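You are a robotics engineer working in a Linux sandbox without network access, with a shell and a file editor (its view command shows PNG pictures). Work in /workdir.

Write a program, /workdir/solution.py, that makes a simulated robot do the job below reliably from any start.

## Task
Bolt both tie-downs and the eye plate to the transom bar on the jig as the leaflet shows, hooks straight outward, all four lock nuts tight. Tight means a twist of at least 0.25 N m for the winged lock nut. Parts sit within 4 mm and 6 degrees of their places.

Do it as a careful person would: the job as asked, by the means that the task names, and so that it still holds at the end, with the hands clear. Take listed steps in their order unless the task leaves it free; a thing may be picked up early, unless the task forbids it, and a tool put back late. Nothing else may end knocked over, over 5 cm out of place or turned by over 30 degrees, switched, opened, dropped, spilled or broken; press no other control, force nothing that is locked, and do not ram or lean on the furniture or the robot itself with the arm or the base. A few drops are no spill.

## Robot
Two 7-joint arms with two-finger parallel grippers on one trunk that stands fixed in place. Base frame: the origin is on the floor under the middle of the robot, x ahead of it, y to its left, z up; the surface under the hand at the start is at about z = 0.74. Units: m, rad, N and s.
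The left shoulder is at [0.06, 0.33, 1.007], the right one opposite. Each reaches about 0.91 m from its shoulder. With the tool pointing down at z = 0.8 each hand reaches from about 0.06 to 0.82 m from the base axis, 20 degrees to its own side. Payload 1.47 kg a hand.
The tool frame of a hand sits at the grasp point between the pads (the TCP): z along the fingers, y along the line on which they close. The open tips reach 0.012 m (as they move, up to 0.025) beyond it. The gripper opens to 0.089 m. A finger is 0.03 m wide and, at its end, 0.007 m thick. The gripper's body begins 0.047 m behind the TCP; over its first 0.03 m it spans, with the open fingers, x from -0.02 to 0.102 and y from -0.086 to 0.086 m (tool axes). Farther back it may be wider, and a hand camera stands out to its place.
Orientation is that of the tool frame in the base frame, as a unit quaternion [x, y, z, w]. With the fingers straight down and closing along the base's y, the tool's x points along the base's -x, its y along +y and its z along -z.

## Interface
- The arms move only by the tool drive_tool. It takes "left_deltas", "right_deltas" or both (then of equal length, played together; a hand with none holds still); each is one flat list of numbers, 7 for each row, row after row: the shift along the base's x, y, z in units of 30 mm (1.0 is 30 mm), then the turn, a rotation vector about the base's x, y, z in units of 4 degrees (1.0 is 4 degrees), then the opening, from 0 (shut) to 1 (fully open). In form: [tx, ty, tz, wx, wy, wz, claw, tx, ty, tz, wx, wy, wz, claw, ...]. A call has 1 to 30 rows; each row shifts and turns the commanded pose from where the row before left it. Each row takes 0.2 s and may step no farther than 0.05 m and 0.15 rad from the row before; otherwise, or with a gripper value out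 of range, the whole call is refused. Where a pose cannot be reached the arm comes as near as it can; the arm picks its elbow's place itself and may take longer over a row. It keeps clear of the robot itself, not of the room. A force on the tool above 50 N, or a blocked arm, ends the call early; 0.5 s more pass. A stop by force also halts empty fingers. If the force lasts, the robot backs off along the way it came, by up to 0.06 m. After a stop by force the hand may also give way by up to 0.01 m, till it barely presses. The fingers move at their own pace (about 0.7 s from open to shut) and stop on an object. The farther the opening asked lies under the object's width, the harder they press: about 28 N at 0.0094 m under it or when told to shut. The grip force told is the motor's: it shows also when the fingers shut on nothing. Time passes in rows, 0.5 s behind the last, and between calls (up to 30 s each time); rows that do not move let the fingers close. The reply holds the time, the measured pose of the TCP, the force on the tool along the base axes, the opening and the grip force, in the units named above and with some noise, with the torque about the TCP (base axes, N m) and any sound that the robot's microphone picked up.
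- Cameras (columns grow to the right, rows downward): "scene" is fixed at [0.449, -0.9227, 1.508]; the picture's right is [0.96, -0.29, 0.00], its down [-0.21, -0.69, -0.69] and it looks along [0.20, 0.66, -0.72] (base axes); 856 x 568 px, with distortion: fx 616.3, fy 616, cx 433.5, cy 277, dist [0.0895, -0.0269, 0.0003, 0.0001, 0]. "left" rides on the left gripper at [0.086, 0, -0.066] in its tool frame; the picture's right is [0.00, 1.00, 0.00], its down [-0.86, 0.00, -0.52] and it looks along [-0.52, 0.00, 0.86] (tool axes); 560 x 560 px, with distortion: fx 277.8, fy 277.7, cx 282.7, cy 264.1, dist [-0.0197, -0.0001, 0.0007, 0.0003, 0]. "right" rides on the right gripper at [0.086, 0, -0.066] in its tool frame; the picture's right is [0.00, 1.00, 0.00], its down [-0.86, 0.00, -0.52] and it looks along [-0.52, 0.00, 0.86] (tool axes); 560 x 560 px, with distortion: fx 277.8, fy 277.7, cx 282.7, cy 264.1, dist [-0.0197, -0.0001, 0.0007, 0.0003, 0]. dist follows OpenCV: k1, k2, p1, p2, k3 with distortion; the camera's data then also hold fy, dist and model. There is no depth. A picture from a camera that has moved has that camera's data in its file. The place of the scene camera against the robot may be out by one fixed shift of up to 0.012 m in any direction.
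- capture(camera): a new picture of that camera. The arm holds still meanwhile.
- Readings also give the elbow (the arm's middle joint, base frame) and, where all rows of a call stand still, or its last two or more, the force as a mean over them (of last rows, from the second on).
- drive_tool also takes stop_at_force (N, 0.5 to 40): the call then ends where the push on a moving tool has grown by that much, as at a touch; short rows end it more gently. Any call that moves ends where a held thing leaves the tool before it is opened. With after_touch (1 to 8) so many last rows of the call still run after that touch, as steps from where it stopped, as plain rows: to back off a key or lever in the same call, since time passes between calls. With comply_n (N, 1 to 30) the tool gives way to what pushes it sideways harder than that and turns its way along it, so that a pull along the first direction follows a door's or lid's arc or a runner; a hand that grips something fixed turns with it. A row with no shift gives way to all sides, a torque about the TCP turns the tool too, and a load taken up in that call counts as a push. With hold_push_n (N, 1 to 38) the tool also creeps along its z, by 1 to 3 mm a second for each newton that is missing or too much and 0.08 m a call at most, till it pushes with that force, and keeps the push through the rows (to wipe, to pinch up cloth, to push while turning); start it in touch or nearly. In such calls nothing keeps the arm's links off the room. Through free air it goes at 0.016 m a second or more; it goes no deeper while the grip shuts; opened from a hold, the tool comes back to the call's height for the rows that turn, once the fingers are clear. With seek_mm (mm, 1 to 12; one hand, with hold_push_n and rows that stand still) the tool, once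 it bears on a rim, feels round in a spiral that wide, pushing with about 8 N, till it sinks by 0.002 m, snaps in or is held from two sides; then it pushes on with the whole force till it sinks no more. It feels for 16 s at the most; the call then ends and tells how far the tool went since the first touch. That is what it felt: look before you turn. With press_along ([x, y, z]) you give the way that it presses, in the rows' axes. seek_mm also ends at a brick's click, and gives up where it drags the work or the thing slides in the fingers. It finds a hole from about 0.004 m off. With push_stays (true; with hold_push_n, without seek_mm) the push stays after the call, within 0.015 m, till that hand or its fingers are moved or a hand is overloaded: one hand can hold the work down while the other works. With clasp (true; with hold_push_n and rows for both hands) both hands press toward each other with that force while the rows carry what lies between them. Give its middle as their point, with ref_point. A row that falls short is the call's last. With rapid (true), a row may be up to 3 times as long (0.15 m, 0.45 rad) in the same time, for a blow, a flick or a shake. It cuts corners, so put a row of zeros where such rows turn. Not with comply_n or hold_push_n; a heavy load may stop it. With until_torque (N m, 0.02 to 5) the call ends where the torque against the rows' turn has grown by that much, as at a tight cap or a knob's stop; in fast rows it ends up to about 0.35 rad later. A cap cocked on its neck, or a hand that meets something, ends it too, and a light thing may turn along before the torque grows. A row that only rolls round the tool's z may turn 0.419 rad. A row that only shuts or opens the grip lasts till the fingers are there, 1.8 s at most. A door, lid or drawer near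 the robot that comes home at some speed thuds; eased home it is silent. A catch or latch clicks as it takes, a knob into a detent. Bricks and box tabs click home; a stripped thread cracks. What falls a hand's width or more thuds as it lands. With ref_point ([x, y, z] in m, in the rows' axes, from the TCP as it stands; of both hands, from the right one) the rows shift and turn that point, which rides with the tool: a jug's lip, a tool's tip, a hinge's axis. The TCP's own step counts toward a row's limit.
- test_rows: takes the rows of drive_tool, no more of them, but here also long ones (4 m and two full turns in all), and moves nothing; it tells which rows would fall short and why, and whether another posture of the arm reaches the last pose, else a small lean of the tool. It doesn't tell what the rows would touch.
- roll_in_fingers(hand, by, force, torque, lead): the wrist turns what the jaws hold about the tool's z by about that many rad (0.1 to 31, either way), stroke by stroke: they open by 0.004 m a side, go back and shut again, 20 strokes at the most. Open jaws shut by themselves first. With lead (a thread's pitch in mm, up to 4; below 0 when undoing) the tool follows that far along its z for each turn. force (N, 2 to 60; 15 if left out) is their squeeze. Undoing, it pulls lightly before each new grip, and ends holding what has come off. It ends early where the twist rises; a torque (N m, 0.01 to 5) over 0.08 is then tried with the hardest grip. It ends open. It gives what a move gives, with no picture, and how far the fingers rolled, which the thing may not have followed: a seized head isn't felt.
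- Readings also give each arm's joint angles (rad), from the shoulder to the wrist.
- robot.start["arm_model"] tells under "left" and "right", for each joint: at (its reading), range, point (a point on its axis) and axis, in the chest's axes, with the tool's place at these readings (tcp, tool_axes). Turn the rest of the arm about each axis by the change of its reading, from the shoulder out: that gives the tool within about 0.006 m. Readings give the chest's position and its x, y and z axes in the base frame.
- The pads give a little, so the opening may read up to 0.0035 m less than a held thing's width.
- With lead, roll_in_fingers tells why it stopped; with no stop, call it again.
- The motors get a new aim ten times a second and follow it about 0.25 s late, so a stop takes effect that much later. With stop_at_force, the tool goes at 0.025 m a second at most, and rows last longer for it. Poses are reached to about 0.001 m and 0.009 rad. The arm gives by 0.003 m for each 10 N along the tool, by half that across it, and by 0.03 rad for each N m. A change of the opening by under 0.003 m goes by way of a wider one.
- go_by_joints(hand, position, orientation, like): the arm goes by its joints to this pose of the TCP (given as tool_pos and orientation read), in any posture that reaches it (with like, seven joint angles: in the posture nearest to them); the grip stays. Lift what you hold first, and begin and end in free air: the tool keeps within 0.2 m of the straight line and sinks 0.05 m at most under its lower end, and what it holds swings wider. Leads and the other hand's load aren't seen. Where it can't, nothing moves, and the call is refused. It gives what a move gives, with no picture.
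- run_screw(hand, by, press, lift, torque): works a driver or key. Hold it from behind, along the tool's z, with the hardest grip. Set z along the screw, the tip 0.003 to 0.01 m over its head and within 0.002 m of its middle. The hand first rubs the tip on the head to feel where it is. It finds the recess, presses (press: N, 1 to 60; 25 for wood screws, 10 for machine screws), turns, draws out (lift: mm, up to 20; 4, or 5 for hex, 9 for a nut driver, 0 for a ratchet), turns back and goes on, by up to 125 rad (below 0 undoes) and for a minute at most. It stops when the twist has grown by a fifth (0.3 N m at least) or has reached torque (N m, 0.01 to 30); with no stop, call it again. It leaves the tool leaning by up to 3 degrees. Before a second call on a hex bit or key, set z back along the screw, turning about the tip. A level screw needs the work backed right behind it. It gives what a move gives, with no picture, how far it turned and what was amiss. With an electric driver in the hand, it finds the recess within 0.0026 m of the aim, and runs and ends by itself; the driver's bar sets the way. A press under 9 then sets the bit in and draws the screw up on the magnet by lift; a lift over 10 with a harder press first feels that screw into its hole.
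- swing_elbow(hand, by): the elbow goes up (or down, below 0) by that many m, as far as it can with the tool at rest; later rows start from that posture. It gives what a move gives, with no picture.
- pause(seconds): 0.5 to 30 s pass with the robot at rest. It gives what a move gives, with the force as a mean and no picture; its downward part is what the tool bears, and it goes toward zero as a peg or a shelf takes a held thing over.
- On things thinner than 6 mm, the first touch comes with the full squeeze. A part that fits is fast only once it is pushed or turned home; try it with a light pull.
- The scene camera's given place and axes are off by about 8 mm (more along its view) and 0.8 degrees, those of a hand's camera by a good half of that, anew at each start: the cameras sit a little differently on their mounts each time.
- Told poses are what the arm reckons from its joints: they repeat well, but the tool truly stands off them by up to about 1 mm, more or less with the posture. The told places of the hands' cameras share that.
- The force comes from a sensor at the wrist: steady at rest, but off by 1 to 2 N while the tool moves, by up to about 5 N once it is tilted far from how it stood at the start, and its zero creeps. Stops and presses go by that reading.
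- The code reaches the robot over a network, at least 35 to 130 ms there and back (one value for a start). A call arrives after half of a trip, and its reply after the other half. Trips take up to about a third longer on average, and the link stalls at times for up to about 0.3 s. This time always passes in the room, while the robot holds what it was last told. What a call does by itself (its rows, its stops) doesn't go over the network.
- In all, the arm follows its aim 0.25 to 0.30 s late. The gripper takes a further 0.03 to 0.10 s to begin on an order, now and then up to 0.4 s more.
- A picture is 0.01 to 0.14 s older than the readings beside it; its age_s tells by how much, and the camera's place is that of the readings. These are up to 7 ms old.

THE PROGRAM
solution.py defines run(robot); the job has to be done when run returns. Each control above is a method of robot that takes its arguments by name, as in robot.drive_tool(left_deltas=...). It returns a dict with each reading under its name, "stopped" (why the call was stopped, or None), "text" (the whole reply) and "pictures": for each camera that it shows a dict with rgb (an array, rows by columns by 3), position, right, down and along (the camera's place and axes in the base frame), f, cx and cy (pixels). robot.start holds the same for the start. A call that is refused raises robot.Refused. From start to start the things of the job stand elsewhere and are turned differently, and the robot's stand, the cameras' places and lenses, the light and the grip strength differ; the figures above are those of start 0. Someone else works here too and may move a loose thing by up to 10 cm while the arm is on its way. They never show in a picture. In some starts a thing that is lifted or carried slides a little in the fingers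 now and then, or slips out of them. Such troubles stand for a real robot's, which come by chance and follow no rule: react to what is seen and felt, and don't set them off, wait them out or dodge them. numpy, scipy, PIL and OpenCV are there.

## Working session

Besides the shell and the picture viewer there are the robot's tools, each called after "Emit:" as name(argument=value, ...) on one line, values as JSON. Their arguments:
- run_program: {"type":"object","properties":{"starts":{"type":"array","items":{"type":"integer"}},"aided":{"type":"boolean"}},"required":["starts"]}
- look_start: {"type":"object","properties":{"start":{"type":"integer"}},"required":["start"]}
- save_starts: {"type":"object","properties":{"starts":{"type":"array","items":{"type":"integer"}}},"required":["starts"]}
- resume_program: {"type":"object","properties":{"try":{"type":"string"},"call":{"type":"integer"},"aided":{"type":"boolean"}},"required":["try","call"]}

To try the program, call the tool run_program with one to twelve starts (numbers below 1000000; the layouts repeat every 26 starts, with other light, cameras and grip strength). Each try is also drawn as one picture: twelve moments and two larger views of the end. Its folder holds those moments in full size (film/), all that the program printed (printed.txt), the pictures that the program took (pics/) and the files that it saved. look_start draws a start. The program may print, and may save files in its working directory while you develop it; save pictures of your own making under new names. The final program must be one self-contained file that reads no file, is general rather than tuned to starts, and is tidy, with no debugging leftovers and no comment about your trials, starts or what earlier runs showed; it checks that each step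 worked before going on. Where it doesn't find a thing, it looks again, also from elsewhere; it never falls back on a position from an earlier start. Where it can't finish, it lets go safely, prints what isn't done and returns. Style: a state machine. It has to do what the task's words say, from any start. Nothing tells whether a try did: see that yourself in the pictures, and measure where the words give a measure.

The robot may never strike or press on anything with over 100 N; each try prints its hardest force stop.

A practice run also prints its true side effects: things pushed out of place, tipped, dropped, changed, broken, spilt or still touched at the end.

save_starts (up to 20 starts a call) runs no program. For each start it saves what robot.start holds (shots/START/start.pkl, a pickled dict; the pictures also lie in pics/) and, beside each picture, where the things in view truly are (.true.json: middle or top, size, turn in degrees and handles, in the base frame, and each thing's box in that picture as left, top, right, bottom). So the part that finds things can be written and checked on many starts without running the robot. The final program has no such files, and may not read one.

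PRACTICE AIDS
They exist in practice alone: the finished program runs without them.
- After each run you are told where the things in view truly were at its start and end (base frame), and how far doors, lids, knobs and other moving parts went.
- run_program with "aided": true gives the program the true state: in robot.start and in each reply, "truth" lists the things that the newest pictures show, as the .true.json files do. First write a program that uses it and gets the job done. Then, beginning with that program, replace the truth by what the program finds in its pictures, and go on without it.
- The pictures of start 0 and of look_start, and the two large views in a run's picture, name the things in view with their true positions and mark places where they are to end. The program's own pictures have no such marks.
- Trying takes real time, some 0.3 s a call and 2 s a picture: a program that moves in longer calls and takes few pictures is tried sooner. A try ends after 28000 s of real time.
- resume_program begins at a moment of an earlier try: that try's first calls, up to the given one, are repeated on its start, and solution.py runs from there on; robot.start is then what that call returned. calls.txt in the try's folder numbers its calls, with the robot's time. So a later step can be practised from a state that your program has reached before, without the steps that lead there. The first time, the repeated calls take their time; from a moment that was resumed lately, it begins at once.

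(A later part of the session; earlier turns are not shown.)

```bash
cd /workdir && cat src/e_parts.py src/f_room.py
```

```text
# ---------------------------------------------------------------- the parts (sizes in mm)


def hexagon(x, z, across_flats):
    corners = [unit(angle) * across_flats / np.sqrt(3) + [x, 0, z] for angle in np.arange(30, 391, 60) * DEG]
    return np.vstack([stroke(a + 0.15 * (b - a), b + 0.15 * (a - b), 4) for a, b in zip(corners, corners[1:])])


@dataclass(eq=False)
class Grasp:
    """The tool's pose in a part's frame, and the width between the pads there."""
    tool: Pose
    width: float
    room: float
    effort: float
    mounting: float = 0.0
    drags: bool = False
    flush: object = None
    sink: float = 0.0

    @property
    def lifted(self):
        """What the grasp becomes in the air, where a box in a rolled grasp turns flush with the pads."""
        return self.flush or self

    @cached_property
    def drop(self):
        """How high above a flat seat the part has to be let go, for the fingers to stay clear of that seat."""
        lowest = self.tool.carry([(x, 0, tip_reach(self.width)) for x in (-0.015, 0.015)])[:, 2].min()
        return max(0.0, 1.1 * MM - lowest)

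    def held(self, reached):
        """The part's pose in the tool's frame, once the pads have centred it from where the tool reached."""
        miss = self.tool.inverse @ reached
        return (self.lifted.tool @ Pose(miss.place * [1, 0, 1], turn(rotvec(miss.axes) * [0, 1, 0]))).inverse


def pinch(tips, width, heading, tilt, roll=0.0, room=12, effort=0.0, **rest):
    """The grasp that has the middle of the finger tips at tips."""
    axes = attitude(heading * DEG, tilt * DEG, roll * DEG)
    place = np.array(tips) * MM - axes[:, 2] * tip_reach(width * MM)
    return Grasp(Pose(place, axes), width * MM, room * MM, effort, **rest)


def pinch_at(spot, width, heading, tilt, depth, aside=0.0, **rest):
    """The grasp that has the spot depth behind the tips, and aside from the pads' middle toward their low side."""
    axes = attitude(heading * DEG, tilt * DEG)
    return pinch(np.array(spot) + depth * axes[:, 2] + aside * axes[:, 0], width, heading, tilt, **rest)


def pinch_shallow(z, width, heading, tilt, **rest):
    """A grasp on a part's upright axis at the height z, with the finger tips reaching little beyond."""
    return pinch_at((0, 0, z), width, heading, tilt, 3.5, min(tilt / 2.2, 9.3), **rest)


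def pinch_flat(width, heading, tilt, **rest):
    """A grasp for a thin part on the bench: the finger tips' low corner goes down until it touches."""
    ahead = 15 * attitude(heading * DEG, tilt * DEG)[:, 0]
    behind = 15 if tilt == 0 else 0.3 / np.tan(tilt * DEG)
    return pinch(ahead - behind * unit(heading * DEG) + 1.2 * UP, width, heading, tilt, sink=3.5 * MM, **rest)


def pinch_across(x, width, top, low, heading, tilt, roll, **rest):
    """A grasp across a box that lies along x. Rolled, it holds between one side and the far upper edge."""
    flush = pinch_across(x, width, top, low + 0.95 * abs(roll), heading, tilt, 0, **rest) if roll else None
    low += 15 * np.sin(tilt * DEG) + 10 * np.sin(abs(roll) * DEG)
    span = width * np.cos(roll * DEG) + (top - low) * np.sin(abs(roll) * DEG)
    way = np.sign(roll * np.cos(heading * DEG))
    tips = (x, way * (span * np.cos(roll * DEG) - width) / 2, low + span / 2 * np.sin(abs(roll) * DEG))
    return pinch(tips, span, heading, tilt, roll, flush=flush, **rest)


@dataclass(eq=False)
class Kind:
    """A sort of thing: how it looks, what room it takes, how it may be held and where it belongs on the jig."""
    name: str
    shape: Shape
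    blocks: list
    grasps: list = ()
    seats: list = ()
    turns: int = 1
    entry: float = 0.0
    squeeze: float = 0.02
    weight: float = 0.0
    twist: float = 0.0
    slides: float = 0.0


def seats_at(xs, z, yaws=(0, 0, 0, 0)):
    return [Pose(np.array([x, 0, z]) * MM, yaw) for x, yaw in zip(xs, yaws)]


def washer(name, radius, z, slides=0.0):
    headings = range(0, 360, 10)
    grasps = [pinch_shallow(1, 2 * radius, heading, tilt, room=9, effort=abs(tilt - 20) / 20)
              for heading in headings for tilt in (0, 10, 20, 30, 40)]
    grasps += [pinch_flat(2 * radius, heading, tilt, room=7, effort=tilt / 10)
               for heading in headings for tilt in (0, 15, 30)]
    return Kind(name, Shape([ring(0, 2, radius, 32), ring(0, 1.9, 5.85, 16)], 0.0, 0.6),
                [block(0.9 * radius, 0.9 * radius, (0, 2))], grasps, seats_at(HOLES, z), 36, (BOLT_TOP - z) * MM,
                squeeze=5.5 * MM, slides=slides)


def rack(name, length, width, top, rings, pitch, peg_top, least):
    edges = [frame(length, width, top)] + [ring(x, *rings) for x in row_of_four(pitch)]
    pegs = [block((x - 5, x + 5), 5, (0, peg_top)) for x in row_of_four(pitch)]
    return Kind(name, Shape(edges, np.pi, least), [block(length / 2, width / 2, (0, top))] + pegs)


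HOLES = np.array([-120.0, -48.0, 48.0, 120.0])
BOSS_TOP, BOLT_FOOT, BOLT_TOP, BAR_FOOT, BAR_TOP = 18.8, 13.6, 76.8, 21.8, 59.8

JIG = Kind("jig", Shape([frame(338, 58, 7.5)] + [ring(x, BOSS_TOP, 13.3) for x in HOLES], np.pi, 0.6),
           [block(169, 29, (0, 7.5))] + [block((x - 13, x + 13), 13, (0, BOSS_TOP)) for x in HOLES])
BOLT_RACK = rack("bolt rack", 171, 41, 10.5, (10.5, 9.6), 42, 10.5, 0.55)
WIDE_RACK = rack("rack of wide washers", 197, 38, 6, (21, 16), 50, 25, 0.68)
GOLD_RACK = rack("rack of gold washers", 167, 38, 6, (21, 12), 43, 25, 0.64)

BOLT = Kind("bolt", Shape([hexagon(0, 6, 14.3), ring(0, 63, 3.5, 16)], np.pi / 3, 0.5),
            [block(8, 8, (0, 6)), block(4.75, 4.75, (0, 63))],
            [pinch_at((0, 0, 48), 9.5, heading, tilt, 12, effort=abs(tilt - 20) / 20)
             for heading in range(0, 360, 10) for tilt in (0, 10, 20, 30, 40)],
            seats_at(HOLES, BOLT_FOOT), 6, (BOSS_TOP - BOLT_FOOT) * MM)
WIDE = washer("wide washer", 16, BAR_FOOT - 2, slides=25 * MM)
GOLD = washer("gold washer", 12, BAR_TOP + 3)
BAR = Kind("bar", Shape([frame(520, 50, 38)] + [ring(x, 38, 5.4, 12) for x in HOLES], np.pi, 0.6),
           [block(260, 25, (0, 38))],
           [pinch_across(14 * np.tan(tilt * DEG) * np.cos(heading * DEG), 50, 38, 6, heading, tilt, roll, room=16,
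                         effort=abs(roll) / 4 + tilt / 30, mounting=(roll / 3.5) ** 2)
            for heading in (0, 180) for tilt in (0, 10, 20, 28, 35) for roll in (0, -6, 6, -11, 11, -15, 15)]
           + [pinch_at(((a + b) / 2, 0, 38), opening, heading, 45, 0, 15, room=0, effort=5, mounting=np.inf, drags=True)
              for a, b, opening in zip(HOLES, HOLES[1:], (65, 88.8, 65)) for heading in (90, 270)],
           seats_at([0], BAR_FOOT), 2, (BOLT_TOP - BAR_FOOT) * MM, weight=6.0)
EYE = Kind("eye plate", Shape([frame(132, 40, 3, 9)] + [ring(x, 3, 5.4, 12) for x in HOLES[1:3]], np.pi, 0.7),
           [block(66, 20, (0, 3)), block(3.5, 18, (0, 41))],
           [pinch_at((0, 0, 28), 7, heading, tilt, 14, room=16, effort=abs(tilt - 20) / 20)
            for heading in (90, 270) for tilt in (0, 10, 20, 30, 40, 50)]
           + [pinch_at((0, 0, 20), 36, heading, tilt, 8, effort=tilt / 20, mounting=np.inf)
              for heading in (0, 180) for tilt in (0, 15, 30, 40, 50)],
           seats_at([0], BAR_TOP), 2, (BOLT_TOP - BAR_TOP) * MM, weight=1.6)
TIE_CHEEKS = np.vstack([stroke((65, y, 35), (120, y, 35), 8) for y in (-24, 24)])
TIE = Kind("tie-down",
           Shape([stroke((-18, -16, 3), (-18, 16, 3), 10), ring(0, 3, 5.4, 14)]
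                 + [stroke((-12, y, 3), (36, y, 3), 14) for y in (-22, 22)], 2 * np.pi, 0.7,
                 [(ring(8, 3, 16), TIE_CHEEKS, 0.35), (ring(30, 0, 60), TIE_CHEEKS, 0.17)]),
           [block((-18, 48), 22, (0, 3)), block((48, 139), 28, (0, 30)), block((57, 130), 28, (0, 41)),
            block((66, 117), 28, (0, 53)), block((110, 146), 22, (30, 62)), block((139, 198), 20, (0, 20))],
           [pinch_across(93 + 10 * np.tan(tilt * DEG) * np.cos(heading * DEG), 56, 50, 10 - abs(roll) / 6, heading, tilt,
                         roll, room=14, effort=abs(roll) / 6 + tilt / 30, 
                         mounting=0 if heading == 180 and roll == 0 else np.inf)
            for heading in (0, 180) for tilt in (0, 10, 20, 30, 40) for roll in (0, -8, 8, -15, 15, -22, 22, -28, 28)],
           seats_at(HOLES[[0, 3]], BAR_TOP, (np.pi, 0)), 1, (BOLT_TOP - BAR_TOP) * MM, weight=2.4)
NUT = Kind("wing nut",
           Shape([ring(0, 12, 8.5, 16), ring(0, 12, 6.7, 12)]
                 + [stroke((s * 14, y, 22), (s * 21, y, 22), 4) for s in (-1, 1) for y in (-2.15, 2.15)], np.pi, 0.5,
                 [(ring(0, 12, 7.6), ring(0, 12, 2), 0.15)]),
           [block(8.5, 8.5, (0, 12)), block(21, 2.2, (0, 22))],
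           [pinch_shallow(8, 17, heading + skew, tilt, room=14, effort=tilt / 15 + abs(skew) / 20, 
                          mounting=0 if tilt <= 20 else np.inf)
            for heading in (0, 180) for skew in (0, -18, 18) for tilt in (0, 10, 20, 30, 45)]
           + [pinch_at((0, 0, 18), 42, heading, tilt, 8, effort=2 + tilt / 15, mounting=np.inf)
              for heading in (90, 270) for tilt in (0, 15, 30, 45)],
           seats_at(HOLES, BAR_TOP + 5), 36, (BOLT_TOP - BAR_TOP - 5) * MM, twist=80 * DEG)


def seat_marks(kind, seat):
    """The edges, in the jig's frame, of what a part has to meet: a socket's boss, or the tips of bolts."""
    if kind is BOLT:
        return ring(HOLES[seat], BOSS_TOP, 13.3, 32)
    xs = {BAR: HOLES, EYE: HOLES[1:3]}.get(kind, [kind.seats[seat].place[0] / MM])
    return np.vstack([ring(x, BOLT_TOP, 3.4, 16) for x in xs])


STOCK = ((BOLT_RACK, BOLT, 42, 6), (WIDE_RACK, WIDE, 50, 19), (GOLD_RACK, GOLD, 43, 19))
LEAFLET_ORDER = (BOLT, WIDE, BAR, EYE, TIE, GOLD, NUT)
# ---------------------------------------------------------------- room and reach


@dataclass(eq=False)
class Thing:
    """One thing on the bench, where it was last seen."""
    kind: Kind
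    pose: Pose
    rack: object = None
    nook: Pose = None
    seat: int = None
    shifts: int = 0
    shunned: tuple = ()

    @property
    def loose(self):
        """Whether it is a part that lies on the bench by itself."""
        return bool(self.kind.grasps) and self.rack is None and self.seat is None

    @property
    def top(self):
        return self.pose.carry(part_hull(self.kind))[:, 2].max()

    def lay(self, pose):
        """Notes that the thing has been brought to this place on the bench."""
        self.pose, self.shifts, self.shunned = Pose(at_height(pose.place, TABLE), pose.yaw), self.shifts + 1, ()

    @property
    def grasps(self):
        """The grasps that suit it where it stands, and are unlike those that have failed there.

        Only over a rack can the fingers reach below it.
        """
        return [grasp for grasp in self.kind.grasps if not (grasp.sink if self.rack else grasp.drop)
                and all(np.abs(grasp.tool.axes - failed.tool.axes).max() > 0.12 for failed in self.shunned)]


@cache
def part_hull(kind):
    return np.vstack([fill(*bounds, 9 * MM) for bounds in kind.blocks])


class Obstacles:
    """The boxes that some things take up."""

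    def __init__(self, things):
        boxes = [(thing.pose, bounds) for thing in things for bounds in thing.kind.blocks]
        self.middles = np.reshape([pose.carry(bounds.mean(0)) for pose, bounds in boxes], (-1, 3))
        self.halves = np.reshape([(high - low) / 2 for _, (low, high) in boxes], (-1, 3))
        self.axes = np.reshape([pose.axes for pose, _ in boxes], (-1, 3, 3))
        self.extents = (np.abs(self.axes) @ self.halves[..., None])[..., 0]
        self.top = (self.middles + self.extents)[:, 2].max(initial=TABLE)

    def gaps(self, points, enough):
        """How far each point keeps from the boxes, up to what is enough; below zero inside one."""
        points = np.ascontiguousarray(points.T)
        least = np.full(points.shape[1], enough)
        near = ((self.middles + self.extents + enough > points.min(1, initial=np.inf))
                & (self.middles - self.extents - enough < points.max(1, initial=-np.inf))).all(1)
        for middle, half, axes in zip(self.middles[near], self.halves[near], self.axes[near]):
            beyond = np.abs(axes.T @ (points - middle[:, None])) - half[:, None]
            least = np.minimum(least, np.sqrt((np.maximum(beyond, 0) ** 2).sum(0)) + np.minimum(beyond.max(0), 0))
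        return least

    def clearance(self, points, enough=15 * MM):
        return self.gaps(points[points[:, 2] < self.top + enough], enough).min(initial=enough)

    def hide(self, points, eye):
        """Which of the points lie behind a box, seen from the eye."""
        starts = np.einsum("pbi,bij->pbj", points[:, None] - self.middles, self.axes)
        ways = np.einsum("pi,bij->pbj", eye - points, self.axes) + 1e-9
        shares = np.stack([(-self.halves - starts) / ways, (self.halves - starts) / ways])
        return (shares.max(0).min(2) > np.maximum(shares.min(0).max(2), 0.005)).any(1)

    def crowding(self, arm, tool, opening):
        """How tight the room is for the arm on its way down to the pose; infinite where it would touch."""
        hull = arm.hull(tool, opening)
        room = self.clearance(np.vstack([hull, hull + 0.02 * UP]), 8 * MM)
        if room < MM or hull[:, 2].min() < TABLE + MM:
            return np.inf
        return ((8 * MM - room) / (4 * MM)) ** 2

    def taking(self, arm, grasp, pose):
        return self.crowding(arm, pose @ grasp.tool, grasp.width + grasp.room)

    def leaving(self, arm, grasp, pose):
        return self.crowding(arm, pose @ grasp.lifted.tool + grasp.drop * UP,
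                             min(FULL_OPENING, grasp.lifted.width + 6 * MM))


def strain(arm, tool, rise):
    """How hard it is for the arm to stand at the pose and to rise from it; infinite where it cannot."""
    spare, spin = np.minimum(arm.spare(tool), arm.spare(tool + rise * UP)), np.abs(arm.spin(tool))
    cost = (np.maximum(0.0, 0.035 - spare) / 0.012) ** 2 + (spin / (100 * DEG)) ** 2
    return np.where((spare < 0) | (spin > 160 * DEG), np.inf, cost)
```

```bash
cd /workdir && cat src/g_bench.py src/h_plan.py src/i_moves.py
```

```text
# ---------------------------------------------------------------- what is on the bench

BENCH_MIDDLE, BENCH_REACH = np.array([0.73, -0.05, TABLE]), np.array([0.25, 0.68])
EXPECTED = {JIG: 1, BAR: 1, WIDE_RACK: 1, GOLD_RACK: 1, TIE: 2, EYE: 1, BOLT_RACK: 1, NUT: 4}


class Bench:
    """The things that have been found, and the looking for them."""

    def __init__(self):
        self.things = []

    def of(self, kind):
        return [thing for thing in self.things if thing.kind is kind]

    def besides(self, thing):
        return [other for other in self.things if other is not thing]

    def in_rack(self, rack):
        return [thing for thing in self.things if thing.rack is rack and thing.seat is None]

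    def apart_from(self, thing):
        """The things that do not move with this one."""
        return [other for other in self.besides(thing) if other not in self.in_rack(thing)]

    @property
    def mounted(self):
        return [self.jig] + [thing for thing in self.things if thing.seat is not None]

    @property
    def jig(self):
        return self.of(JIG)[0]

    def on_seat(self, kind, seat):
        return next((thing for thing in self.of(kind) if thing.seat == seat), None)

    def seat_pose(self, kind, seat):
        return self.jig.pose @ kind.seats[seat]

    def waiting(self, kind):
        """The parts of a kind that are still to be mounted, in the order of the seats."""
        return sorted((thing for thing in self.of(kind) if thing.seat is None),
                      key=lambda thing: self.jig.pose.inverse.carry(thing.pose.place)[0])

    def seat_for(self, thing):
        free = [seat for seat in range(len(thing.kind.seats)) if not self.on_seat(thing.kind, seat)]
        return free[self.waiting(thing.kind).index(thing)]

    def overhang(self, thing):
        """The room that the large parts other than this one will take once they are mounted."""
        return [Thing(kind, self.seat_pose(kind, self.seat_for(other)))
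                for kind in (BAR, TIE) for other in self.waiting(kind) if other is not thing]

    @cached_property
    def spots(self):
        """Places that are sure to be on the bench: those between the things as they first stood."""
        corners = np.vstack([thing.pose.carry(part_hull(thing.kind))[:, :2] for thing in self.things])
        outline = cv2.convexHull(corners.astype(np.float32))
        ticks = [np.arange(low, high, pitch) for low, high, pitch in zip(corners.min(0), corners.max(0), (0.008, 0.02))]
        return np.array([(x, y, TABLE) for x, y in product(*ticks) if cv2.pointPolygonTest(outline, (x, y), True) > 0.02])

    def missing(self):
        return [kind for kind, count in EXPECTED.items() if len(self.of(kind)) < count]

    def candidates(self, kind, views, middle, reach, others, level=TABLE):
        """The poses near middle at which the views show a thing of this kind on that level, the clearest first."""
        pitch = 2 * MM if kind.shape.span > 0.03 else 1.25 * MM
        for pose, score in sweep(views, kind.shape, middle, reach, level, pitch, count=12):
            dbg("  candidate", kind.name, pz(pose), score)  #D
            if score < kind.shape.least:
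                return
            obstacles, spot = Obstacles(others), at_height(pose.carry(kind.blocks[0].mean(0)), level)[None]
            borne = level == TABLE or obstacles.clearance(spot) < MM
            free = obstacles.clearance(spot + 5 * MM * UP) > 4 * MM
            shown = any(view.sees(spot) & ~obstacles.hide(spot + 3 * MM * UP, view.place) for view in views)
            if borne and free and shown and kind.shape.looks_right(views, pose):
                yield fit(views, kind.shape.edges, pose, ON_LEVEL)[0]

    def take_stock(self, views):
        """Adds the things that the views show and that are still missing."""
        for kind in self.missing():
            for pose in self.candidates(kind, views, BENCH_MIDDLE, BENCH_REACH, self.things):
                self.add(Thing(kind, pose))
                if len(self.of(kind)) == EXPECTED[kind]:
                    break

    def levels(self, thing, middle, reach):
        """The heights at which a thing may lie near middle: the bench's, and for a small one those of broad things."""
        broad = [other for other in self.besides(thing) if thing.kind.shape.span < 0.03 < other.kind.shape.span
                 and apart(other.pose.place, middle) < np.max(reach) + other.kind.shape.span]
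        return [TABLE] + sorted({round(other.pose.place[2] + other.kind.blocks[0][1, 2], 3) for other in broad})

    def find_again(self, thing, views, middle, reach):
        """Looks for a thing in its rack, then near middle. A rack takes its parts along."""
        if thing.rack:
            self.find_again(thing.rack, views, thing.rack.pose.place, 0.12)
            pose, support = fit(views, thing.kind.shape.top, thing.rack.pose @ thing.nook, on_level(2 * MM))
            dbg("  nook", pz(pose), support)  #D
            if support > 0.5:
                thing.pose = pose
                return True
        pose = next((pose for level in self.levels(thing, middle, reach)
                     for pose in self.candidates(thing.kind, views, middle, reach, self.apart_from(thing), level)), None)
        if pose is None:
            return False
        if thing.kind.shape.period:
            pose = Pose(pose.place, thing.pose.yaw + wrap(pose.yaw - thing.pose.yaw, thing.kind.shape.period))
        dbg("found", thing.kind.name, pz(thing.pose), pz(pose))  #D
        for part in self.in_rack(thing):
            part.pose = pose @ part.nook
        thing.pose, thing.rack = pose, None
        return True

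    def review(self, views):
        """Follows the things that somebody may have moved."""
        for thing in self.things:
            if thing.loose or self.in_rack(thing):
                self.find_again(thing, views, thing.pose.place, 0.12)

    def pinpoint(self, view, edges, pose, freedom, landmarks=()):
        """Sights edges in the frame of pose: first together with those of the landmarks near them, then alone.

        Returns the pose, and the share of the edges that the view confirms.
        """
        obstacles = Obstacles(self.things)

        def shown(some):
            return some[~obstacles.hide(pose.carry(some[:, :3]), view.place)]

        own = shown(edges)
        around = np.vstack([own] + [shown(carried(pose.inverse @ thing.pose, thing.kind.shape.edges))
                                    for thing in landmarks])
        around = around[cdist(around[:, :2], edges[:, :2]).min(1) < 0.03]
        coarse, support = sight(view, around, pose, freedom)
        if len(around) == len(own):
            return coarse, support
        fine, own_support = fit([view], own, coarse, on_level(MM), (2, 1.5))
        dbg("  pinpoint", (coarse.place - pose.place) / MM, (fine.place - coarse.place) / MM, len(own), len(around))  #D
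        trusted = own_support > 0.6 and apart(fine.place, coarse.place) < 1.5 * MM
        return fine if trusted else coarse, max(support, own_support)

    def add(self, thing):
        """Notes a thing and, for a rack, the four parts that stand in it."""
        self.things.append(thing)
        if thing.kind is JIG and np.sin(thing.pose.yaw) < 0:
            thing.pose = thing.pose @ Pose((0, 0, 0), np.pi)
        for rack_kind, kind, pitch, z in STOCK:
            if thing.kind is rack_kind:
                nooks = [Pose(np.array([x, 0, z]) * MM) for x in row_of_four(pitch)]
                self.things += [Thing(kind, thing.pose @ nook, thing, nook) for nook in nooks]
# ---------------------------------------------------------------- planning one carry


@dataclass
class Plan:
    """Which arm takes the thing how, and where it is to stand afterwards: on a seat, or else on the bench."""
    cost: float = np.inf
    thing: Thing = None
    arm: Arm = None
    grasp: Grasp = None
    goal: Pose = None
    seat: int = None


def cheapest(options, extra, patience=600):
    """The least of cost + extra(item) over (cost, item) pairs, with its item; extra is asked sparingly."""
    best = (np.inf, None)
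    for cost, item in sorted(options, key=lambda option: option[0])[:patience]:
        if cost >= best[0] - 0.1:
            break
        best = min(best, (cost + extra(item), item), key=lambda option: option[0])
    return best


def slide_path(start, end, count):
    """Poses on the way between two that stand on the bench."""
    angle = wrap(end.yaw - start.yaw)
    return [Pose(start.place + share * (end.place - start.place), start.yaw + share * angle)
            for share in np.arange(1, count + 1) / count]


def twisted(kind, goal):
    """The poses that a part takes on its seat while it is held."""
    return [goal @ Pose((0, 0, 0), -angle) for angle in {0.0, kind.twist}]


class Planner:
    """Finds the next carry."""

    def __init__(self, arms, bench):
        self.arms, self.bench = arms, bench

    def seatings(self, thing, arm, grasp):
        """The ways to bring a part in this grasp onto its seat, as (cost, goal)."""
        kind, seat = thing.kind, self.bench.seat_pose(thing.kind, self.bench.seat_for(thing))
        facing = arm.outward(seat.place) + kind.twist / 2 - lean_and_heading(grasp.tool.axes)[1] - seat.yaw
        angles = sorted(2 * np.pi * np.arange(kind.turns) / kind.turns, key=lambda angle: abs(wrap(angle - facing)))
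        return [(grasp.effort + grasp.mounting + max(strain(arm, pose @ grasp.lifted.tool, kind.entry + 6 * MM)
                                    for pose in twisted(kind, goal)), goal)
                for goal in (seat @ Pose((0, 0, 0), angle) for angle in angles[:5])]

    def straight(self, thing, others):
        """The easiest way to carry the thing straight to its seat."""
        obstacles, options = Obstacles(others), []
        for arm, grasp in product(self.arms, thing.grasps):
            if grasp.mounting < np.inf and (cost := strain(arm, thing.pose @ grasp.tool, 0.025)) < np.inf:
                options += [(cost + more, (arm, grasp, goal)) for more, goal in self.seatings(thing, arm, grasp)]
        taking = cache(lambda arm, grasp: obstacles.taking(arm, grasp, thing.pose))
        cost, option = cheapest(options, lambda option: taking(*option[:2]) + max(
            obstacles.leaving(*option[:2], pose) for pose in twisted(thing.kind, option[2])))
        return Plan(cost, thing, *option, self.bench.seat_for(thing)) if option else Plan()

    def by_stages(self, thing, others, reserved=(), holding=None):
        """The easiest way to bring the thing to a spot, off what is reserved, from which it can be mounted.

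        holding is the plan by which it has been taken up already.
        """
        now, later = Obstacles(others), Obstacles(others + list(reserved))
        if holding:
            firsts = [(0.0, holding.arm, holding.grasp)]
        else:
            firsts = [(cost + now.taking(arm, grasp, thing.pose), arm, grasp)
                      for arm, grasp in product(self.arms, thing.grasps)
                      if (cost := grasp.effort + strain(arm, thing.pose @ grasp.tool, 0.025)) < np.inf]
        seconds = [(cheapest(self.seatings(thing, arm, grasp), partial(now.leaving, arm, grasp))[0], arm, grasp)
                   for arm, grasp in product(self.arms, thing.kind.grasps) if grasp.mounting < np.inf and not grasp.drop]
        firsts, seconds = ([leg for leg in sorted(legs, key=lambda leg: leg[0])[:60] if leg[0] < np.inf]
                           for legs in (firsts, seconds))
        if not (firsts and seconds):
            return Plan()
        hull = part_hull(thing.kind)
        middle, foot = at_height(hull.mean(0), 0), hull[hull[:, 2] == 0]
        foot = foot[::1 + len(foot) // 80]
        options = []
        for yaw in np.r_[thing.pose.yaw, self.bench.jig.pose.yaw + np.r_[-180:180:15, -5, 5, -175, 175] * DEG]:
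            rests, angle = Pose(self.bench.spots - yawed(yaw) @ middle, yaw), abs(wrap(yaw - thing.pose.yaw))
            ways = np.hypot(*(rests.place - thing.pose.place).T[:2])
            dragging = 40 * angle + 10 * ways if angle < 20 * DEG else np.inf
            downs = np.array([cost + strain(arm, rests @ grasp.lifted.tool, 0.025) + (dragging if grasp.drags else 0)
                              for cost, arm, grasp in firsts])
            ups = np.array([cost + strain(arm, rests @ grasp.tool, 0.025) for cost, arm, grasp in seconds])
            costs = downs.min(0) + ups.min(0) + 0.3 * angle + 4 * ways
            able = np.flatnonzero(costs < np.inf)
            points = rests.place[able, None] + foot @ rests.axes.T
            rooms = later.gaps(points.reshape(-1, 3), 0.03).reshape(len(able), len(foot)).min(1)
            options += [(costs[k] + 100 * (0.03 - room), (Pose(rests.place[k], rests.axes), downs[:, k], ups[:, k]))
                        for k, room in zip(able, rooms) if room > 8 * MM]

        def first_leg(rest, downs):
            open_way = all(now.clearance(pose.carry(foot)) > 5 * MM for pose in slide_path(thing.pose, rest, 6))
            return cheapest(zip(downs - downs.min(), firsts),
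                            lambda leg: now.leaving(*leg[1:], rest) if open_way or not leg[2].drags else np.inf)

        def surcharge(option):
            rest, downs, ups = option
            cost = first_leg(rest, downs)[0]
            return cost if cost == np.inf else cost + cheapest(zip(ups - ups.min(), seconds),
                                                               lambda leg: later.taking(*leg[1:], rest))[0]

        cost, option = cheapest(options, surcharge)
        return Plan(cost, thing, *first_leg(*option[:2])[1][1:], option[0]) if option else Plan()

    def easiest(self, thing, others):
        """Straight to the seat, unless a change of grip on the way is clearly easier."""
        plan = self.straight(thing, others)
        if plan.cost > 6:
            staged = self.by_stages(thing, others)
            if staged.cost + 2 + 3 * thing.shifts < plan.cost:
                return staged
        return plan

    def next_step(self, kind):
        """The next carry toward mounting the parts of a kind, the easiest of them first."""
        waiting = sorted(self.bench.waiting(kind), key=lambda thing: self.straight(thing, self.bench.besides(thing)).cost)
        return next((plan for plan in map(self.next_carry, waiting) if plan.thing), Plan())

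    def next_carry(self, thing):
        """The next carry toward mounting the thing: its own, or that of a part which has to make way first."""
        others = self.bench.besides(thing)
        plan = self.easiest(thing, others)
        seated = Thing(thing.kind, self.bench.seat_pose(thing.kind, self.bench.seat_for(thing)))
        for other in [other for other in others if other.loose and other.shifts < 3]:
            rest, hull = [one for one in others if one is not other], other.pose.carry(part_hull(other.kind))
            eased = plan
            if plan.cost > 8 and Obstacles([thing]).clearance(hull, 0.1) < 0.1:
                eased = self.easiest(thing, rest)
            gap = Obstacles([seated]).clearance(hull, 0.25)
            shut_in = thing.kind in (BAR, TIE) and (
                gap < 6 * MM or gap < 0.25 and (cost := self.easiest(other, rest + [seated]).cost) > 10
                and (cost > 20 or cost > self.easiest(other, rest).cost + 2))
            if shut_in or eased.cost < plan.cost - 4:
                way = slide_path(thing.pose, eased.goal, 4) if eased.goal and eased.seat is None else []
                aside = self.by_stages(other, rest + [thing], [Thing(thing.kind, pose) for pose in way]
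                                       + self.bench.overhang(other))
                if aside.thing:
                    return aside
        return plan
# ---------------------------------------------------------------- moves with an eye on the bench

CRUISE = TABLE + 0.08
SLIDE = 12 * MM


def camera_over(point, heading, height, tilt=CAMERA_DOWN):
    """The tool's pose that aims the camera at the point from that far away."""
    axes = attitude(heading, tilt)
    return Pose(point - axes @ (CAMERA_AXIS * height + CAMERA_PLACE), axes)


def travel(arm, goal, obstacles, load=np.zeros((0, 3))):
    """Goes over everything in between to the goal, or to as low above it as there is room.

    load holds a carried part's points in the tool's frame; room is left for it to slide down in the fingers.
    """
    load = np.vstack([load, load - SLIDE * arm.aim.axes[2]])

    def hull(pose):
        return np.vstack([arm.hull(pose), pose.carry(load)])

    while obstacles.clearance(hull(arm.within_reach(goal))) < 4 * MM:
        goal = goal + 5 * MM * UP
    ends = [arm.aim, arm.within_reach(goal)]
    lows = [hull(pose)[:, 2].min() for pose in ends]
    floor = CRUISE if apart(arm.aim.place, goal.place) > 0.06 else min(lows)
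    for height in floor + np.arange(0, 0.16, 0.015):
        up, over = (arm.within_reach(pose + max(0.0, height - low) * UP, 2 * MM) for pose, low in zip(ends, lows))
        if all(obstacles.clearance(hull(pose)) > 9 * MM for pose in arm.line(up, over, 0.015)):
            break
    poses = [arm.aim]
    for station in (up, over, ends[1]):
        if np.linalg.norm(station.place - poses[-1].place) > MM or station is over:
            poses += arm.line(poses[-1], station, 0.02 if station is not over else 0.04) + [station]
    if stopped := arm.follow(poses[1:] + [ends[1]] * 2):
        raise Trouble(f"the {arm.side} arm was stopped on its way: {stopped}")
    miss = arm.aim.inverse @ arm.pose
    if np.linalg.norm(miss.place) > 2.5 * MM or np.linalg.norm(rotvec(miss.axes)) > 0.7 * DEG:
        dbg("resync", miss.place / MM, rotvec(miss.axes) / DEG)  #D
        arm.aim = arm.pose
        arm.move(ends[1], rest=3)
    if np.linalg.norm(arm.pose.place - ends[1].place) > 6 * MM:
        raise Trouble(f"the {arm.side} arm did not get to where it was sent")


def lower(arm, goal, force, step, point=None):
    """Comes down to the goal in stages, each of which makes up for what the joints' friction left over before.

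    Given a point in the tool's frame, it goes on until that point stands right. Returns whether it touched.
    """
    gap, correction = arm.aim.place[2] - goal.place[2], Pose((0, 0, 0))
    for left in np.array([5, 2.5, 0] + ([] if point is None else [-0.2, -0.4, -0.6])) * MM:
        target = goal + min(left, gap) * UP
        if arm.move(target @ correction, step=step, rest=1, stop_at_force=force):
            return True
        if point is not None:  #D
            dbg("  stage", left / MM, (arm.pose.carry(point) - target.carry(point)) / MM, rotvec(arm.pose.axes @ target.axes.T) / DEG)  #D
        if left <= 0 and (point is None or apart(arm.pose.carry(point), target.carry(point)) < 0.5 * MM):
            break
        if np.linalg.norm((correction @ arm.pose.inverse @ target).place) < 3.5 * MM:
            correction = correction @ arm.pose.inverse @ target
    return False


class Fork:
    """The half-open fingers as a loose wrench on a nut's wings. It leans outward as far as the arm's length asks.

    The headings of the fingers and of the wings count from the outward direction; the nut goes on as they fall.
    """
    GAP, WIDE_GAP, WING, LEAD = 11 * MM, 18 * MM, 4.3 * MM, 1.5875 * MM
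    FIRST, LAST = 150 * DEG, -100 * DEG

    def __init__(self, arm, nut):
        self.arm, self.foot = arm, nut.place
        self.outward = arm.outward(nut.place)
        self.heading, self.wings = arm.spin(arm.aim), nut.yaw - self.outward
        self.turns, self.zero, self.engaged = 0.0, 0.0, False
        for self.lean in np.arange(0, 26, 2) * DEG:
            if arm.spare(self.pose(0.0, False)) > 8 * MM:
                break

    @property
    def twist(self):
        return self.arm.twist - self.zero

    def pose(self, heading, engaged):
        """The tool's pose, with the finger tips between the hub and the wings' tops, or else above the wings."""
        axes = turn(-self.lean * unit(self.outward + np.pi / 2)) @ attitude(self.outward + heading)
        middle = self.foot + (18 * MM - self.turns * self.LEAD) * UP
        tips = -4 * MM + 8 * MM * self.lean if engaged else 8 * MM + 22 * MM * self.lean
        return Pose(middle - axes[:, 2] * (tips + tip_reach(self.GAP)), axes)

    def arc(self, end, step=0.41):
        headings = np.linspace(self.heading, end, 2 + int(abs(end - self.heading) / step))
        self.heading = end
        return [self.pose(heading, self.engaged) for heading in headings]

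    def way_out(self):
        """The poses that take the fingers off the wings and above them."""
        poses = self.arc(self.wings) if self.engaged else [self.arm.aim]
        self.arm.opening, self.engaged = self.WIDE_GAP, False
        return poses[1:] + self.arm.line(poses[-1], self.pose(self.heading, False), 0.02)

    def engage(self):
        """Goes back over the wings and down on them. Returns whether they have come between the fingers."""
        poses = self.way_out()
        self.wings = self.FIRST - (self.FIRST - self.wings) % np.pi
        poses += self.arc(self.wings)
        if stopped := self.arm.follow(poses + poses[-1:]):
            raise Trouble(f"the fingers were stopped above the nut: {stopped}")
        goal = self.pose(self.heading, True)
        self.arm.move(goal, step=4 * MM, stop_at_force=4)
        self.zero, self.engaged = self.arm.twist, self.arm.pose.place[2] < goal.place[2] + 3.5 * MM
        return self.engaged

    def turn_to(self, end, step, rest=0, **options):
        """Turns the nut along, and notes where its wings then stand. Returns why it stopped early, or None."""
        arm, poses = self.arm, self.arc(end, step)
        arm.opening = self.GAP
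        stopped = arm.follow(poses + poses[-1:] * rest, **options)
        self.heading = arm.spin(arm.aim)
        wings = min(self.wings, arm.spin(arm.pose) + (arm.width - self.WING) / 0.03)
        self.turns, self.wings = self.turns + (self.wings - wings) / (2 * np.pi), wings
        return stopped
```

```bash
cd /workdir && cat src/dbg.py build.py ed.py st.py x11.py dev.py t2.py
```

```text
# ======================= dev harness
import pickle, time, io, base64, traceback
np.set_printoptions(precision=2,suppress=True,linewidth=200)
PICS=[]; STATES=[]; TAG=['']; CALLS=[0]; T0=time.time(); LINK=[None]; LOG=[]
def dbg(*a,show=False):
    s=f'[{CALLS[0]} {LINK[0].now["time_s"]:.0f}s] '+' '.join(f'{x:.2f}' if isinstance(x,(float,np.floating)) else str(x) for x in a)
    LOG.append(s)
    if show: print(s)
def pz(p): return f'({p.place[0]*1e3:.1f} {p.place[1]*1e3:.1f} {p.place[2]*1e3:.1f} y{p.yaw/DEG:.1f} t{np.arccos(min(1,abs(p.axes[2,2])))/DEG:.1f})'
def tru(name='',near=None):
    T=[t for t in (LINK[0].truth or []) if name in t['name']]
    if near is not None: T=sorted(T,key=lambda t:np.linalg.norm(np.array(t['centre'])-near))[:1]
    return [(t['centre'],t['yaw'],t['tilt'],t.get('foot_top_z')) for t in T]
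STOP=[None]
NAMES={BOLT:('bolt',31.5),WIDE:('wide',1),GOLD:('small gold',1),BAR:('bar',19),EYE:('eye',20.5),TIE:('tie-down',31),NUT:('nut',11)}
def err(K,pose,arm=None):
    if not LINK[0].truth: return ''
    if arm: arm.picture()
    c=pose.carry(np.array([90 if K is TIE else 0,0,NAMES[K][1]])*MM); t=tru(NAMES[K][0],c)
    return f'TRUE{np.round((np.array(t[0][0])-c)/MM,1)} y{wrap(t[0][1]*DEG-pose.yaw,np.pi)/DEG:.1f} t{t[0][2]}' if t else 'TRUE?'
_picture=Arm.picture
def _pic(self):
    v=_picture(self); v.side=self.side; v.tag=TAG[0]; v.t=self.link.now['time_s']; v.q=self.reading('joint angles'); v.n=len(PICS)
    PICS.append({k:getattr(v,k) for k in ['lens','dist','width','side','tag','t','q']}|dict(rgb=cv2.imencode('.png',v.rgb)[1],mount=self.mount.copy(),
        told_axes=v.told.axes,told_place=v.told.place,tool=v.tool.place,tool_axes=v.tool.axes,call=CALLS[0],truth=self.link.truth))
    return v
Arm.picture=_pic
_call=Link.call
Link.truth=None
def _c(self,control,**a):
    CALLS[0]+=1; r=_call(self,control,**a)
    if 'truth' in r: self.truth=r['truth']['things'] if isinstance(r['truth'],dict) else r['truth']
    self.last=r
    if r.get('stopped') and 'as much as was asked' not in r['stopped']: dbg('  stopped:',r['stopped'])
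    snd=[l for l in r.get('text','').split('\n') if 'sound' in l.lower() or 'heard' in l.lower()]
    if snd: dbg('  SOUND',snd)
    return r
Link.call=_c
class _P(pickle.Pickler):
    def persistent_id(s,o):
        if isinstance(o,Link): return 'LINK'
        if isinstance(o,Enum): return f'{type(o).__name__}.{o.name}'
        if type(o).__name__=='Grasp':
            for k,K in zip(('BOLT','WIDE','BAR','EYE','TIE','GOLD','NUT'),LEAFLET_ORDER):
                if o in K.grasps: return f'{k}.grasps[{K.grasps.index(o)}]'
        if isinstance(o,type) or type(o).__name__ in('Shape','Kind'):
            for k,v in globals().items():
                if v is o and (not isinstance(o,type) or o.__module__==Arm.__module__): return k
class _U(pickle.Unpickler):
    def persistent_load(s,k): return LINK[0] if k=='LINK' else eval(k,globals())
def dumps(o):
    b=io.BytesIO(); _P(b,protocol=1).dump(o); return b.getvalue()
def checkpoint(job,label):
    TAG[0]=(job.plan.thing.kind.name+' ' if job.plan.thing else '')+label.lower(); STATES.append((CALLS[0],TAG[0],dumps(job)))
def dev_run(robot,main):
    LINK[0]=link=Link(robot)
    if RESUME: CALLS[0]=RESUME[0]; job=_U(io.BytesIO(base64.b64decode(RESUME[1]))).load()
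    else: job=Job(link)
    try: main(job)
    except Exception: print(traceback.format_exc()[-900:])
    finally:
        pickle.dump(PICS,open('pics.pkl','wb')); pickle.dump(STATES,open('states.pkl','wb')); open('log.txt','w').write('\n'.join(LOG)+'\n')
        print('real',round(time.time()-T0),'sim',link.now['time_s'],'calls',CALLS[0],'pics',len(PICS))
"""build.py [exp.py] [run call]  -> dev solution.py ;  build.py final"""
import sys,glob,pickle,base64,re
a=sys.argv[1:]
src=''.join(open(f).read().rstrip()+'\n\n\n' for f in sorted(glob.glob('/workdir/src/[a-z]_*.py')))
if a==['final']:
    src='\n'.join(l for l in src.split('\n') if not l.endswith('#D')).rstrip()+'\n'
else:
    exp=open(a.pop(0)).read() if a and a[0].endswith('.py') else 'def main(job): job.run()\n'
    res=None
    if a:
        d=glob.glob(f'/workdir/runs/{a[0]}*')[0]; S=[s for s in pickle.load(open(d+'/states.pkl','rb')) if s[0]==int(a[1])]
        s=S[int(a[2]) if len(a)>2 else -1]; print('resume',d,s[:2]); res=(s[0],base64.b64encode(s[2]).decode())
    src+=open('/workdir/src/dbg.py').read()+f'\nRESUME={res!r}\n'+exp+'\ndef run(robot): dev_run(robot,main)\n'
compile(src,'solution.py','exec'); open('/workdir/solution.py','w').write(src)
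def sub(f,a,b):
    f='/workdir/src/'+[x for x in __import__('os').listdir('/workdir/src') if x.startswith(f) and x.endswith('.py')][0] if '/' not in f else f
    s=open(f).read(); assert s.count(a)==1,(f,s.count(a),a); open(f,'w').write(s.replace(a,b))
def between(f,a,z,b):
    "replace from a up to (not including) z"
    f='/workdir/src/'+[x for x in __import__('os').listdir('/workdir/src') if x.startswith(f) and x.endswith('.py')][0]
    s=open(f).read(); assert s.count(a)==1,(f,s.count(a),a); i=s.index(a); j=s.index(z,i+len(a)) if z else len(s); open(f,'w').write(s[:i]+b+s[j:])
import sys,glob,re
pre,kind=sys.argv[1],sys.argv[2]; keys=sys.argv[3].split(',')
for d in sorted(glob.glob(f'runs/{pre}*')):
    on=False; out=None
    for l in open(d+'/log.txt'):
        l=l.rstrip(); b=l.split('] ',1)[1] if '] ' in l else l
        if b.startswith('-----'):
            if out: print(out)
            on=b.startswith('----- '+kind); out=(d.split('start')[1]+' '+l.split()[0]+' '+re.sub(r'\(.*?y(\S+) t(\S+)\)',r'y\1 t\2',b[7+len(kind):],count=1).split('(')[0]) if on else None
        elif on and any(b.startswith(k) for k in keys):
            if b.startswith('hover'): b='hover '+b.split(') ')[-1]
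            out+=' | '+re.sub(r' +',' ',b).replace('[ ','[').replace('TRUE','T')
    if out: print(out)
def hull_pictures(job):
    arm=job.arms[1]; sc=told_pose(job.link.now['pictures']['scene']); out=[]
    r,d,a=sc.axes.T; c=sc.place+0.5*a+0.10*d
    for name,x in (('x',-a),('y',r)):
        z=d; arm.go_by_joints(Pose(c,np.array([x,np.cross(z,x),z]).T)) if False else None
        arm.link.call('go_by_joints',hand='right',position=c.tolist(),orientation=Rotation.from_matrix(np.array([x,np.cross(z,x),z]).T).as_quat().tolist()); arm.aim=arm.pose
        for o in ((0.0888,0.031,0.011) if name=='x' else (0.031,)):
            arm.grip(o); p=arm.link.call('capture',camera='scene')['pictures']['scene']
            out.append((name,arm.width,arm.pose.place,arm.pose.axes,dict(p),arm.reading('joint angles')))
    pickle.dump(out,open('hull.pkl','wb'))
def main(job):
    global LEAFLET_ORDER
    if abs(job.arms[0].pose.place[0]-0.4836)<2e-4 and abs(job.arms[0].pose.place[1]-0.0844)<2e-4: return hull_pictures(job)
    HOOK[0]=(3 if int(job.arms[0].pose.place[2]*1e4)%2 else 6)*MM
    drag=job.drag; n=[0]
    def drag2():
        start=job.thing.pose; r=drag(); n[0]+=1
        dbg('DRAG',HOOK[0]/MM,'hook',round(job.plan.grasp.tool.place[0]/MM),pz(start),pz(job.plan.goal),job.arm.reading('ft_force'),err(BAR,job.thing.pose,job.arm),show=True)
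        return r if n[0]<3 else State.DONE
    job.drag=drag2
    choose=job.choose
    def choose2():
        global LEAFLET_ORDER
        keep=LEAFLET_ORDER; LEAFLET_ORDER=(BAR,)
        r=choose(); LEAFLET_ORDER=keep
        return r
    job.choose=choose2
    job.pick0=job.pick
    job.pick=lambda: State.DONE if job.kind is BAR and job.plan.seat is not None else job.pick0()
    globals()['checkpoint']=lambda j,l: TAG.__setitem__(0,l.lower())
    job.run()
import glob, pickle, json, sys, time, os
def dbg(*a,**k): pass
TAG=['']
for f in sorted(glob.glob('/workdir/src/[a-z]_*.py')): exec(compile(open(f).read(),f,'exec'))
from mont import mont
np.set_printoptions(precision=4,suppress=True,linewidth=170)
def load(run):
    if isinstance(run,int): run=glob.glob(f'/workdir/runs/{run:03d}_*')[0]
    elif not run.startswith('/') and not run.startswith('runs'): run=sorted(glob.glob('/workdir/runs/'+run+'*'))[0]
    V=[]
    for p in pickle.load(open(run+'/pics.pkl','rb')):
        v=View.__new__(View); v.__dict__.update(p); v.rgb=cv2.imdecode(p['rgb'],1); v.told=Pose(p['told_place'],p['told_axes']); v.tool=Pose(p['tool'],p['tool_axes']); v.remount(p['mount']); v.n=len(V); V.append(v)
    return V
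def bgr(v): return v.rgb[...,::-1].copy()
def truth(i):
    T={}
    for c in ['scene','left','right']:
        for t in json.load(open(f'/workdir/shots/{i%26}/pics/000_{c}.true.json'))['things']: T[(t['name'],tuple(t['centre']))]=t
    return list(T.values())
def survey(i,tags=('survey',)):
    M=pickle.load(open('/workdir/mounts.pkl','rb'))[i]
    V=[v for v in load(glob.glob(f'/workdir/runs/00[789]_start{i}')[0]) if v.tag in tags]
    for v in V: v.remount(M[v.side])
    return V
def ortho(v,c,yaw,L,W,res,z):
    u,w=np.meshgrid((np.arange(int(L/res))-int(L/res)/2)*res,(np.arange(int(W/res))-int(W/res)/2)*res)
    P=at_height(c,z)+u[...,None]*unit(yaw)-w[...,None]*unit(yaw+np.pi/2)
    return cv2.remap(bgr(v),v.project(P).astype(np.float32),None,cv2.INTER_CUBIC)
def grid(im,res,step=0.01):
    h,w=im.shape[:2]; im=im.copy()
    for k in range(-30,31):
        x=int(round(w/2+k*step/res)); y=int(round(h/2+k*step/res)); l=12 if k%5==0 else 5
        cv2.line(im,(x,0),(x,l),(0,0,255),1); cv2.line(im,(0,y),(l,y),(0,0,255),1)
    return im
def pz(p): return f'({p.place[0]*1e3:.1f} {p.place[1]*1e3:.1f} {p.place[2]*1e3:.1f} y{p.yaw/DEG:.1f} t{np.arccos(min(1,abs(p.axes[2,2])))/DEG:.1f})'
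def crop(v,c,half=60,scale=4,marks=()):
    u=v.project(np.asarray(c,float)); x0,y0=np.round(u).astype(int)-half
    im=cv2.resize(cv2.getRectSubPix(bgr(v),(2*half+1,2*half+1),(float(x0+half),float(y0+half))),None,fx=scale,fy=scale,interpolation=cv2.INTER_CUBIC)
    for P,col in zip(marks,[(0,0,255),(0,255,0),(255,255,0),(255,0,255)]):
        for q in v.project(P): cv2.circle(im,tuple(np.round(((q-[x0,y0])+0.5)*scale-0.5).astype(int)),1,col,-1)
    return im
class FakeLink:
    def __init__(s,i=0): s.now=pickle.load(open(f'/workdir/shots/{i}/start.pkl','rb'))
def bench(i):
    B=Bench(); K={k.name:k for k in EXPECTED}
    for n,p,y in pickle.load(open('/workdir/benches.pkl','rb'))[i]: B.add(Thing(K[n],Pose(p,y)))
    return B
def fake_arms(): L=FakeLink(); return [Arm(L,'left'),Arm(L,'right')]
def tr(v,name,near):
    T=[t for t in (v.truth or []) if name in t['name']]
    return min(T,key=lambda t:np.linalg.norm(np.array(t['centre'])-near)) if T else None
def chart(B,extra=(),label='',k=600):
    im=np.full((int(.62*k),int(1.5*k),3),255,np.uint8); px=lambda P:np.int32(np.c_[(0.7-P[:,1])*k,(1.04-P[:,0])*k]*16)
    for t,col in [(t,(0,0,0)) for t in B.things]+[(t,(0,0,255)) for t in extra]:
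        for lo,hi in t.kind.blocks: cv2.polylines(im,[px(t.pose.carry([(lo[0],lo[1],0),(hi[0],lo[1],0),(hi[0],hi[1],0),(lo[0],hi[1],0)]))],True,col,1,cv2.LINE_AA,4)
    for s in(-1,1): cv2.circle(im,tuple(px(np.array([[.06,.33*s]]))[0]),int(.716*k*16),(0,180,0),1,cv2.LINE_AA,4)
    cv2.putText(im,label,(5,20),0,.7,(255,0,0),2); return im
from dev import *
import multiprocessing as mp
KS=[globals()[k] for k in sys.argv[1:] if not k.isdigit()]; I=[int(k) for k in sys.argv[1:] if k.isdigit()] or range(26)
def d(p): return f'{p.arm.side[0]}{"D" if p.grasp.drags else "W" if abs(p.grasp.width-.042)<1e-4 else ""}{np.arccos(min(1,-p.grasp.lifted.tool.axes[2,2]))/DEG:.0f}'+(f'/{np.arcsin(abs(p.grasp.tool.axes[2,1]))/DEG:.0f}' if p.grasp.flush else '')+f':{p.cost:.0f}'
def job(i):
    B=bench(i); P=Planner(fake_arms(),B); s=f'{i:2d}'; t0=time.time(); B.spots
    for K in LEAFLET_ORDER:
        if K in KS: s+=' | '+K.name[:3]
        while B.waiting(K):
            t=B.waiting(K)[0]
            if K in KS:
                p=P.next_step(K)
                if p.thing is None: s+=' --'
                else:
                    t=p.thing; s+=' '+('' if t.kind is K else '['+t.kind.name[:3]+']')+d(p)
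                    if p.seat is None: t.pose=p.goal; t.shifts+=1; s+='>'; continue
            t.seat=B.seat_for(t); t.pose=B.seat_pose(K,t.seat)
    return s.replace('> ','>')+f' {time.time()-t0:.0f}s'
with mp.Pool(2) as p: print('\n'.join(p.map(job,I,1)))
```

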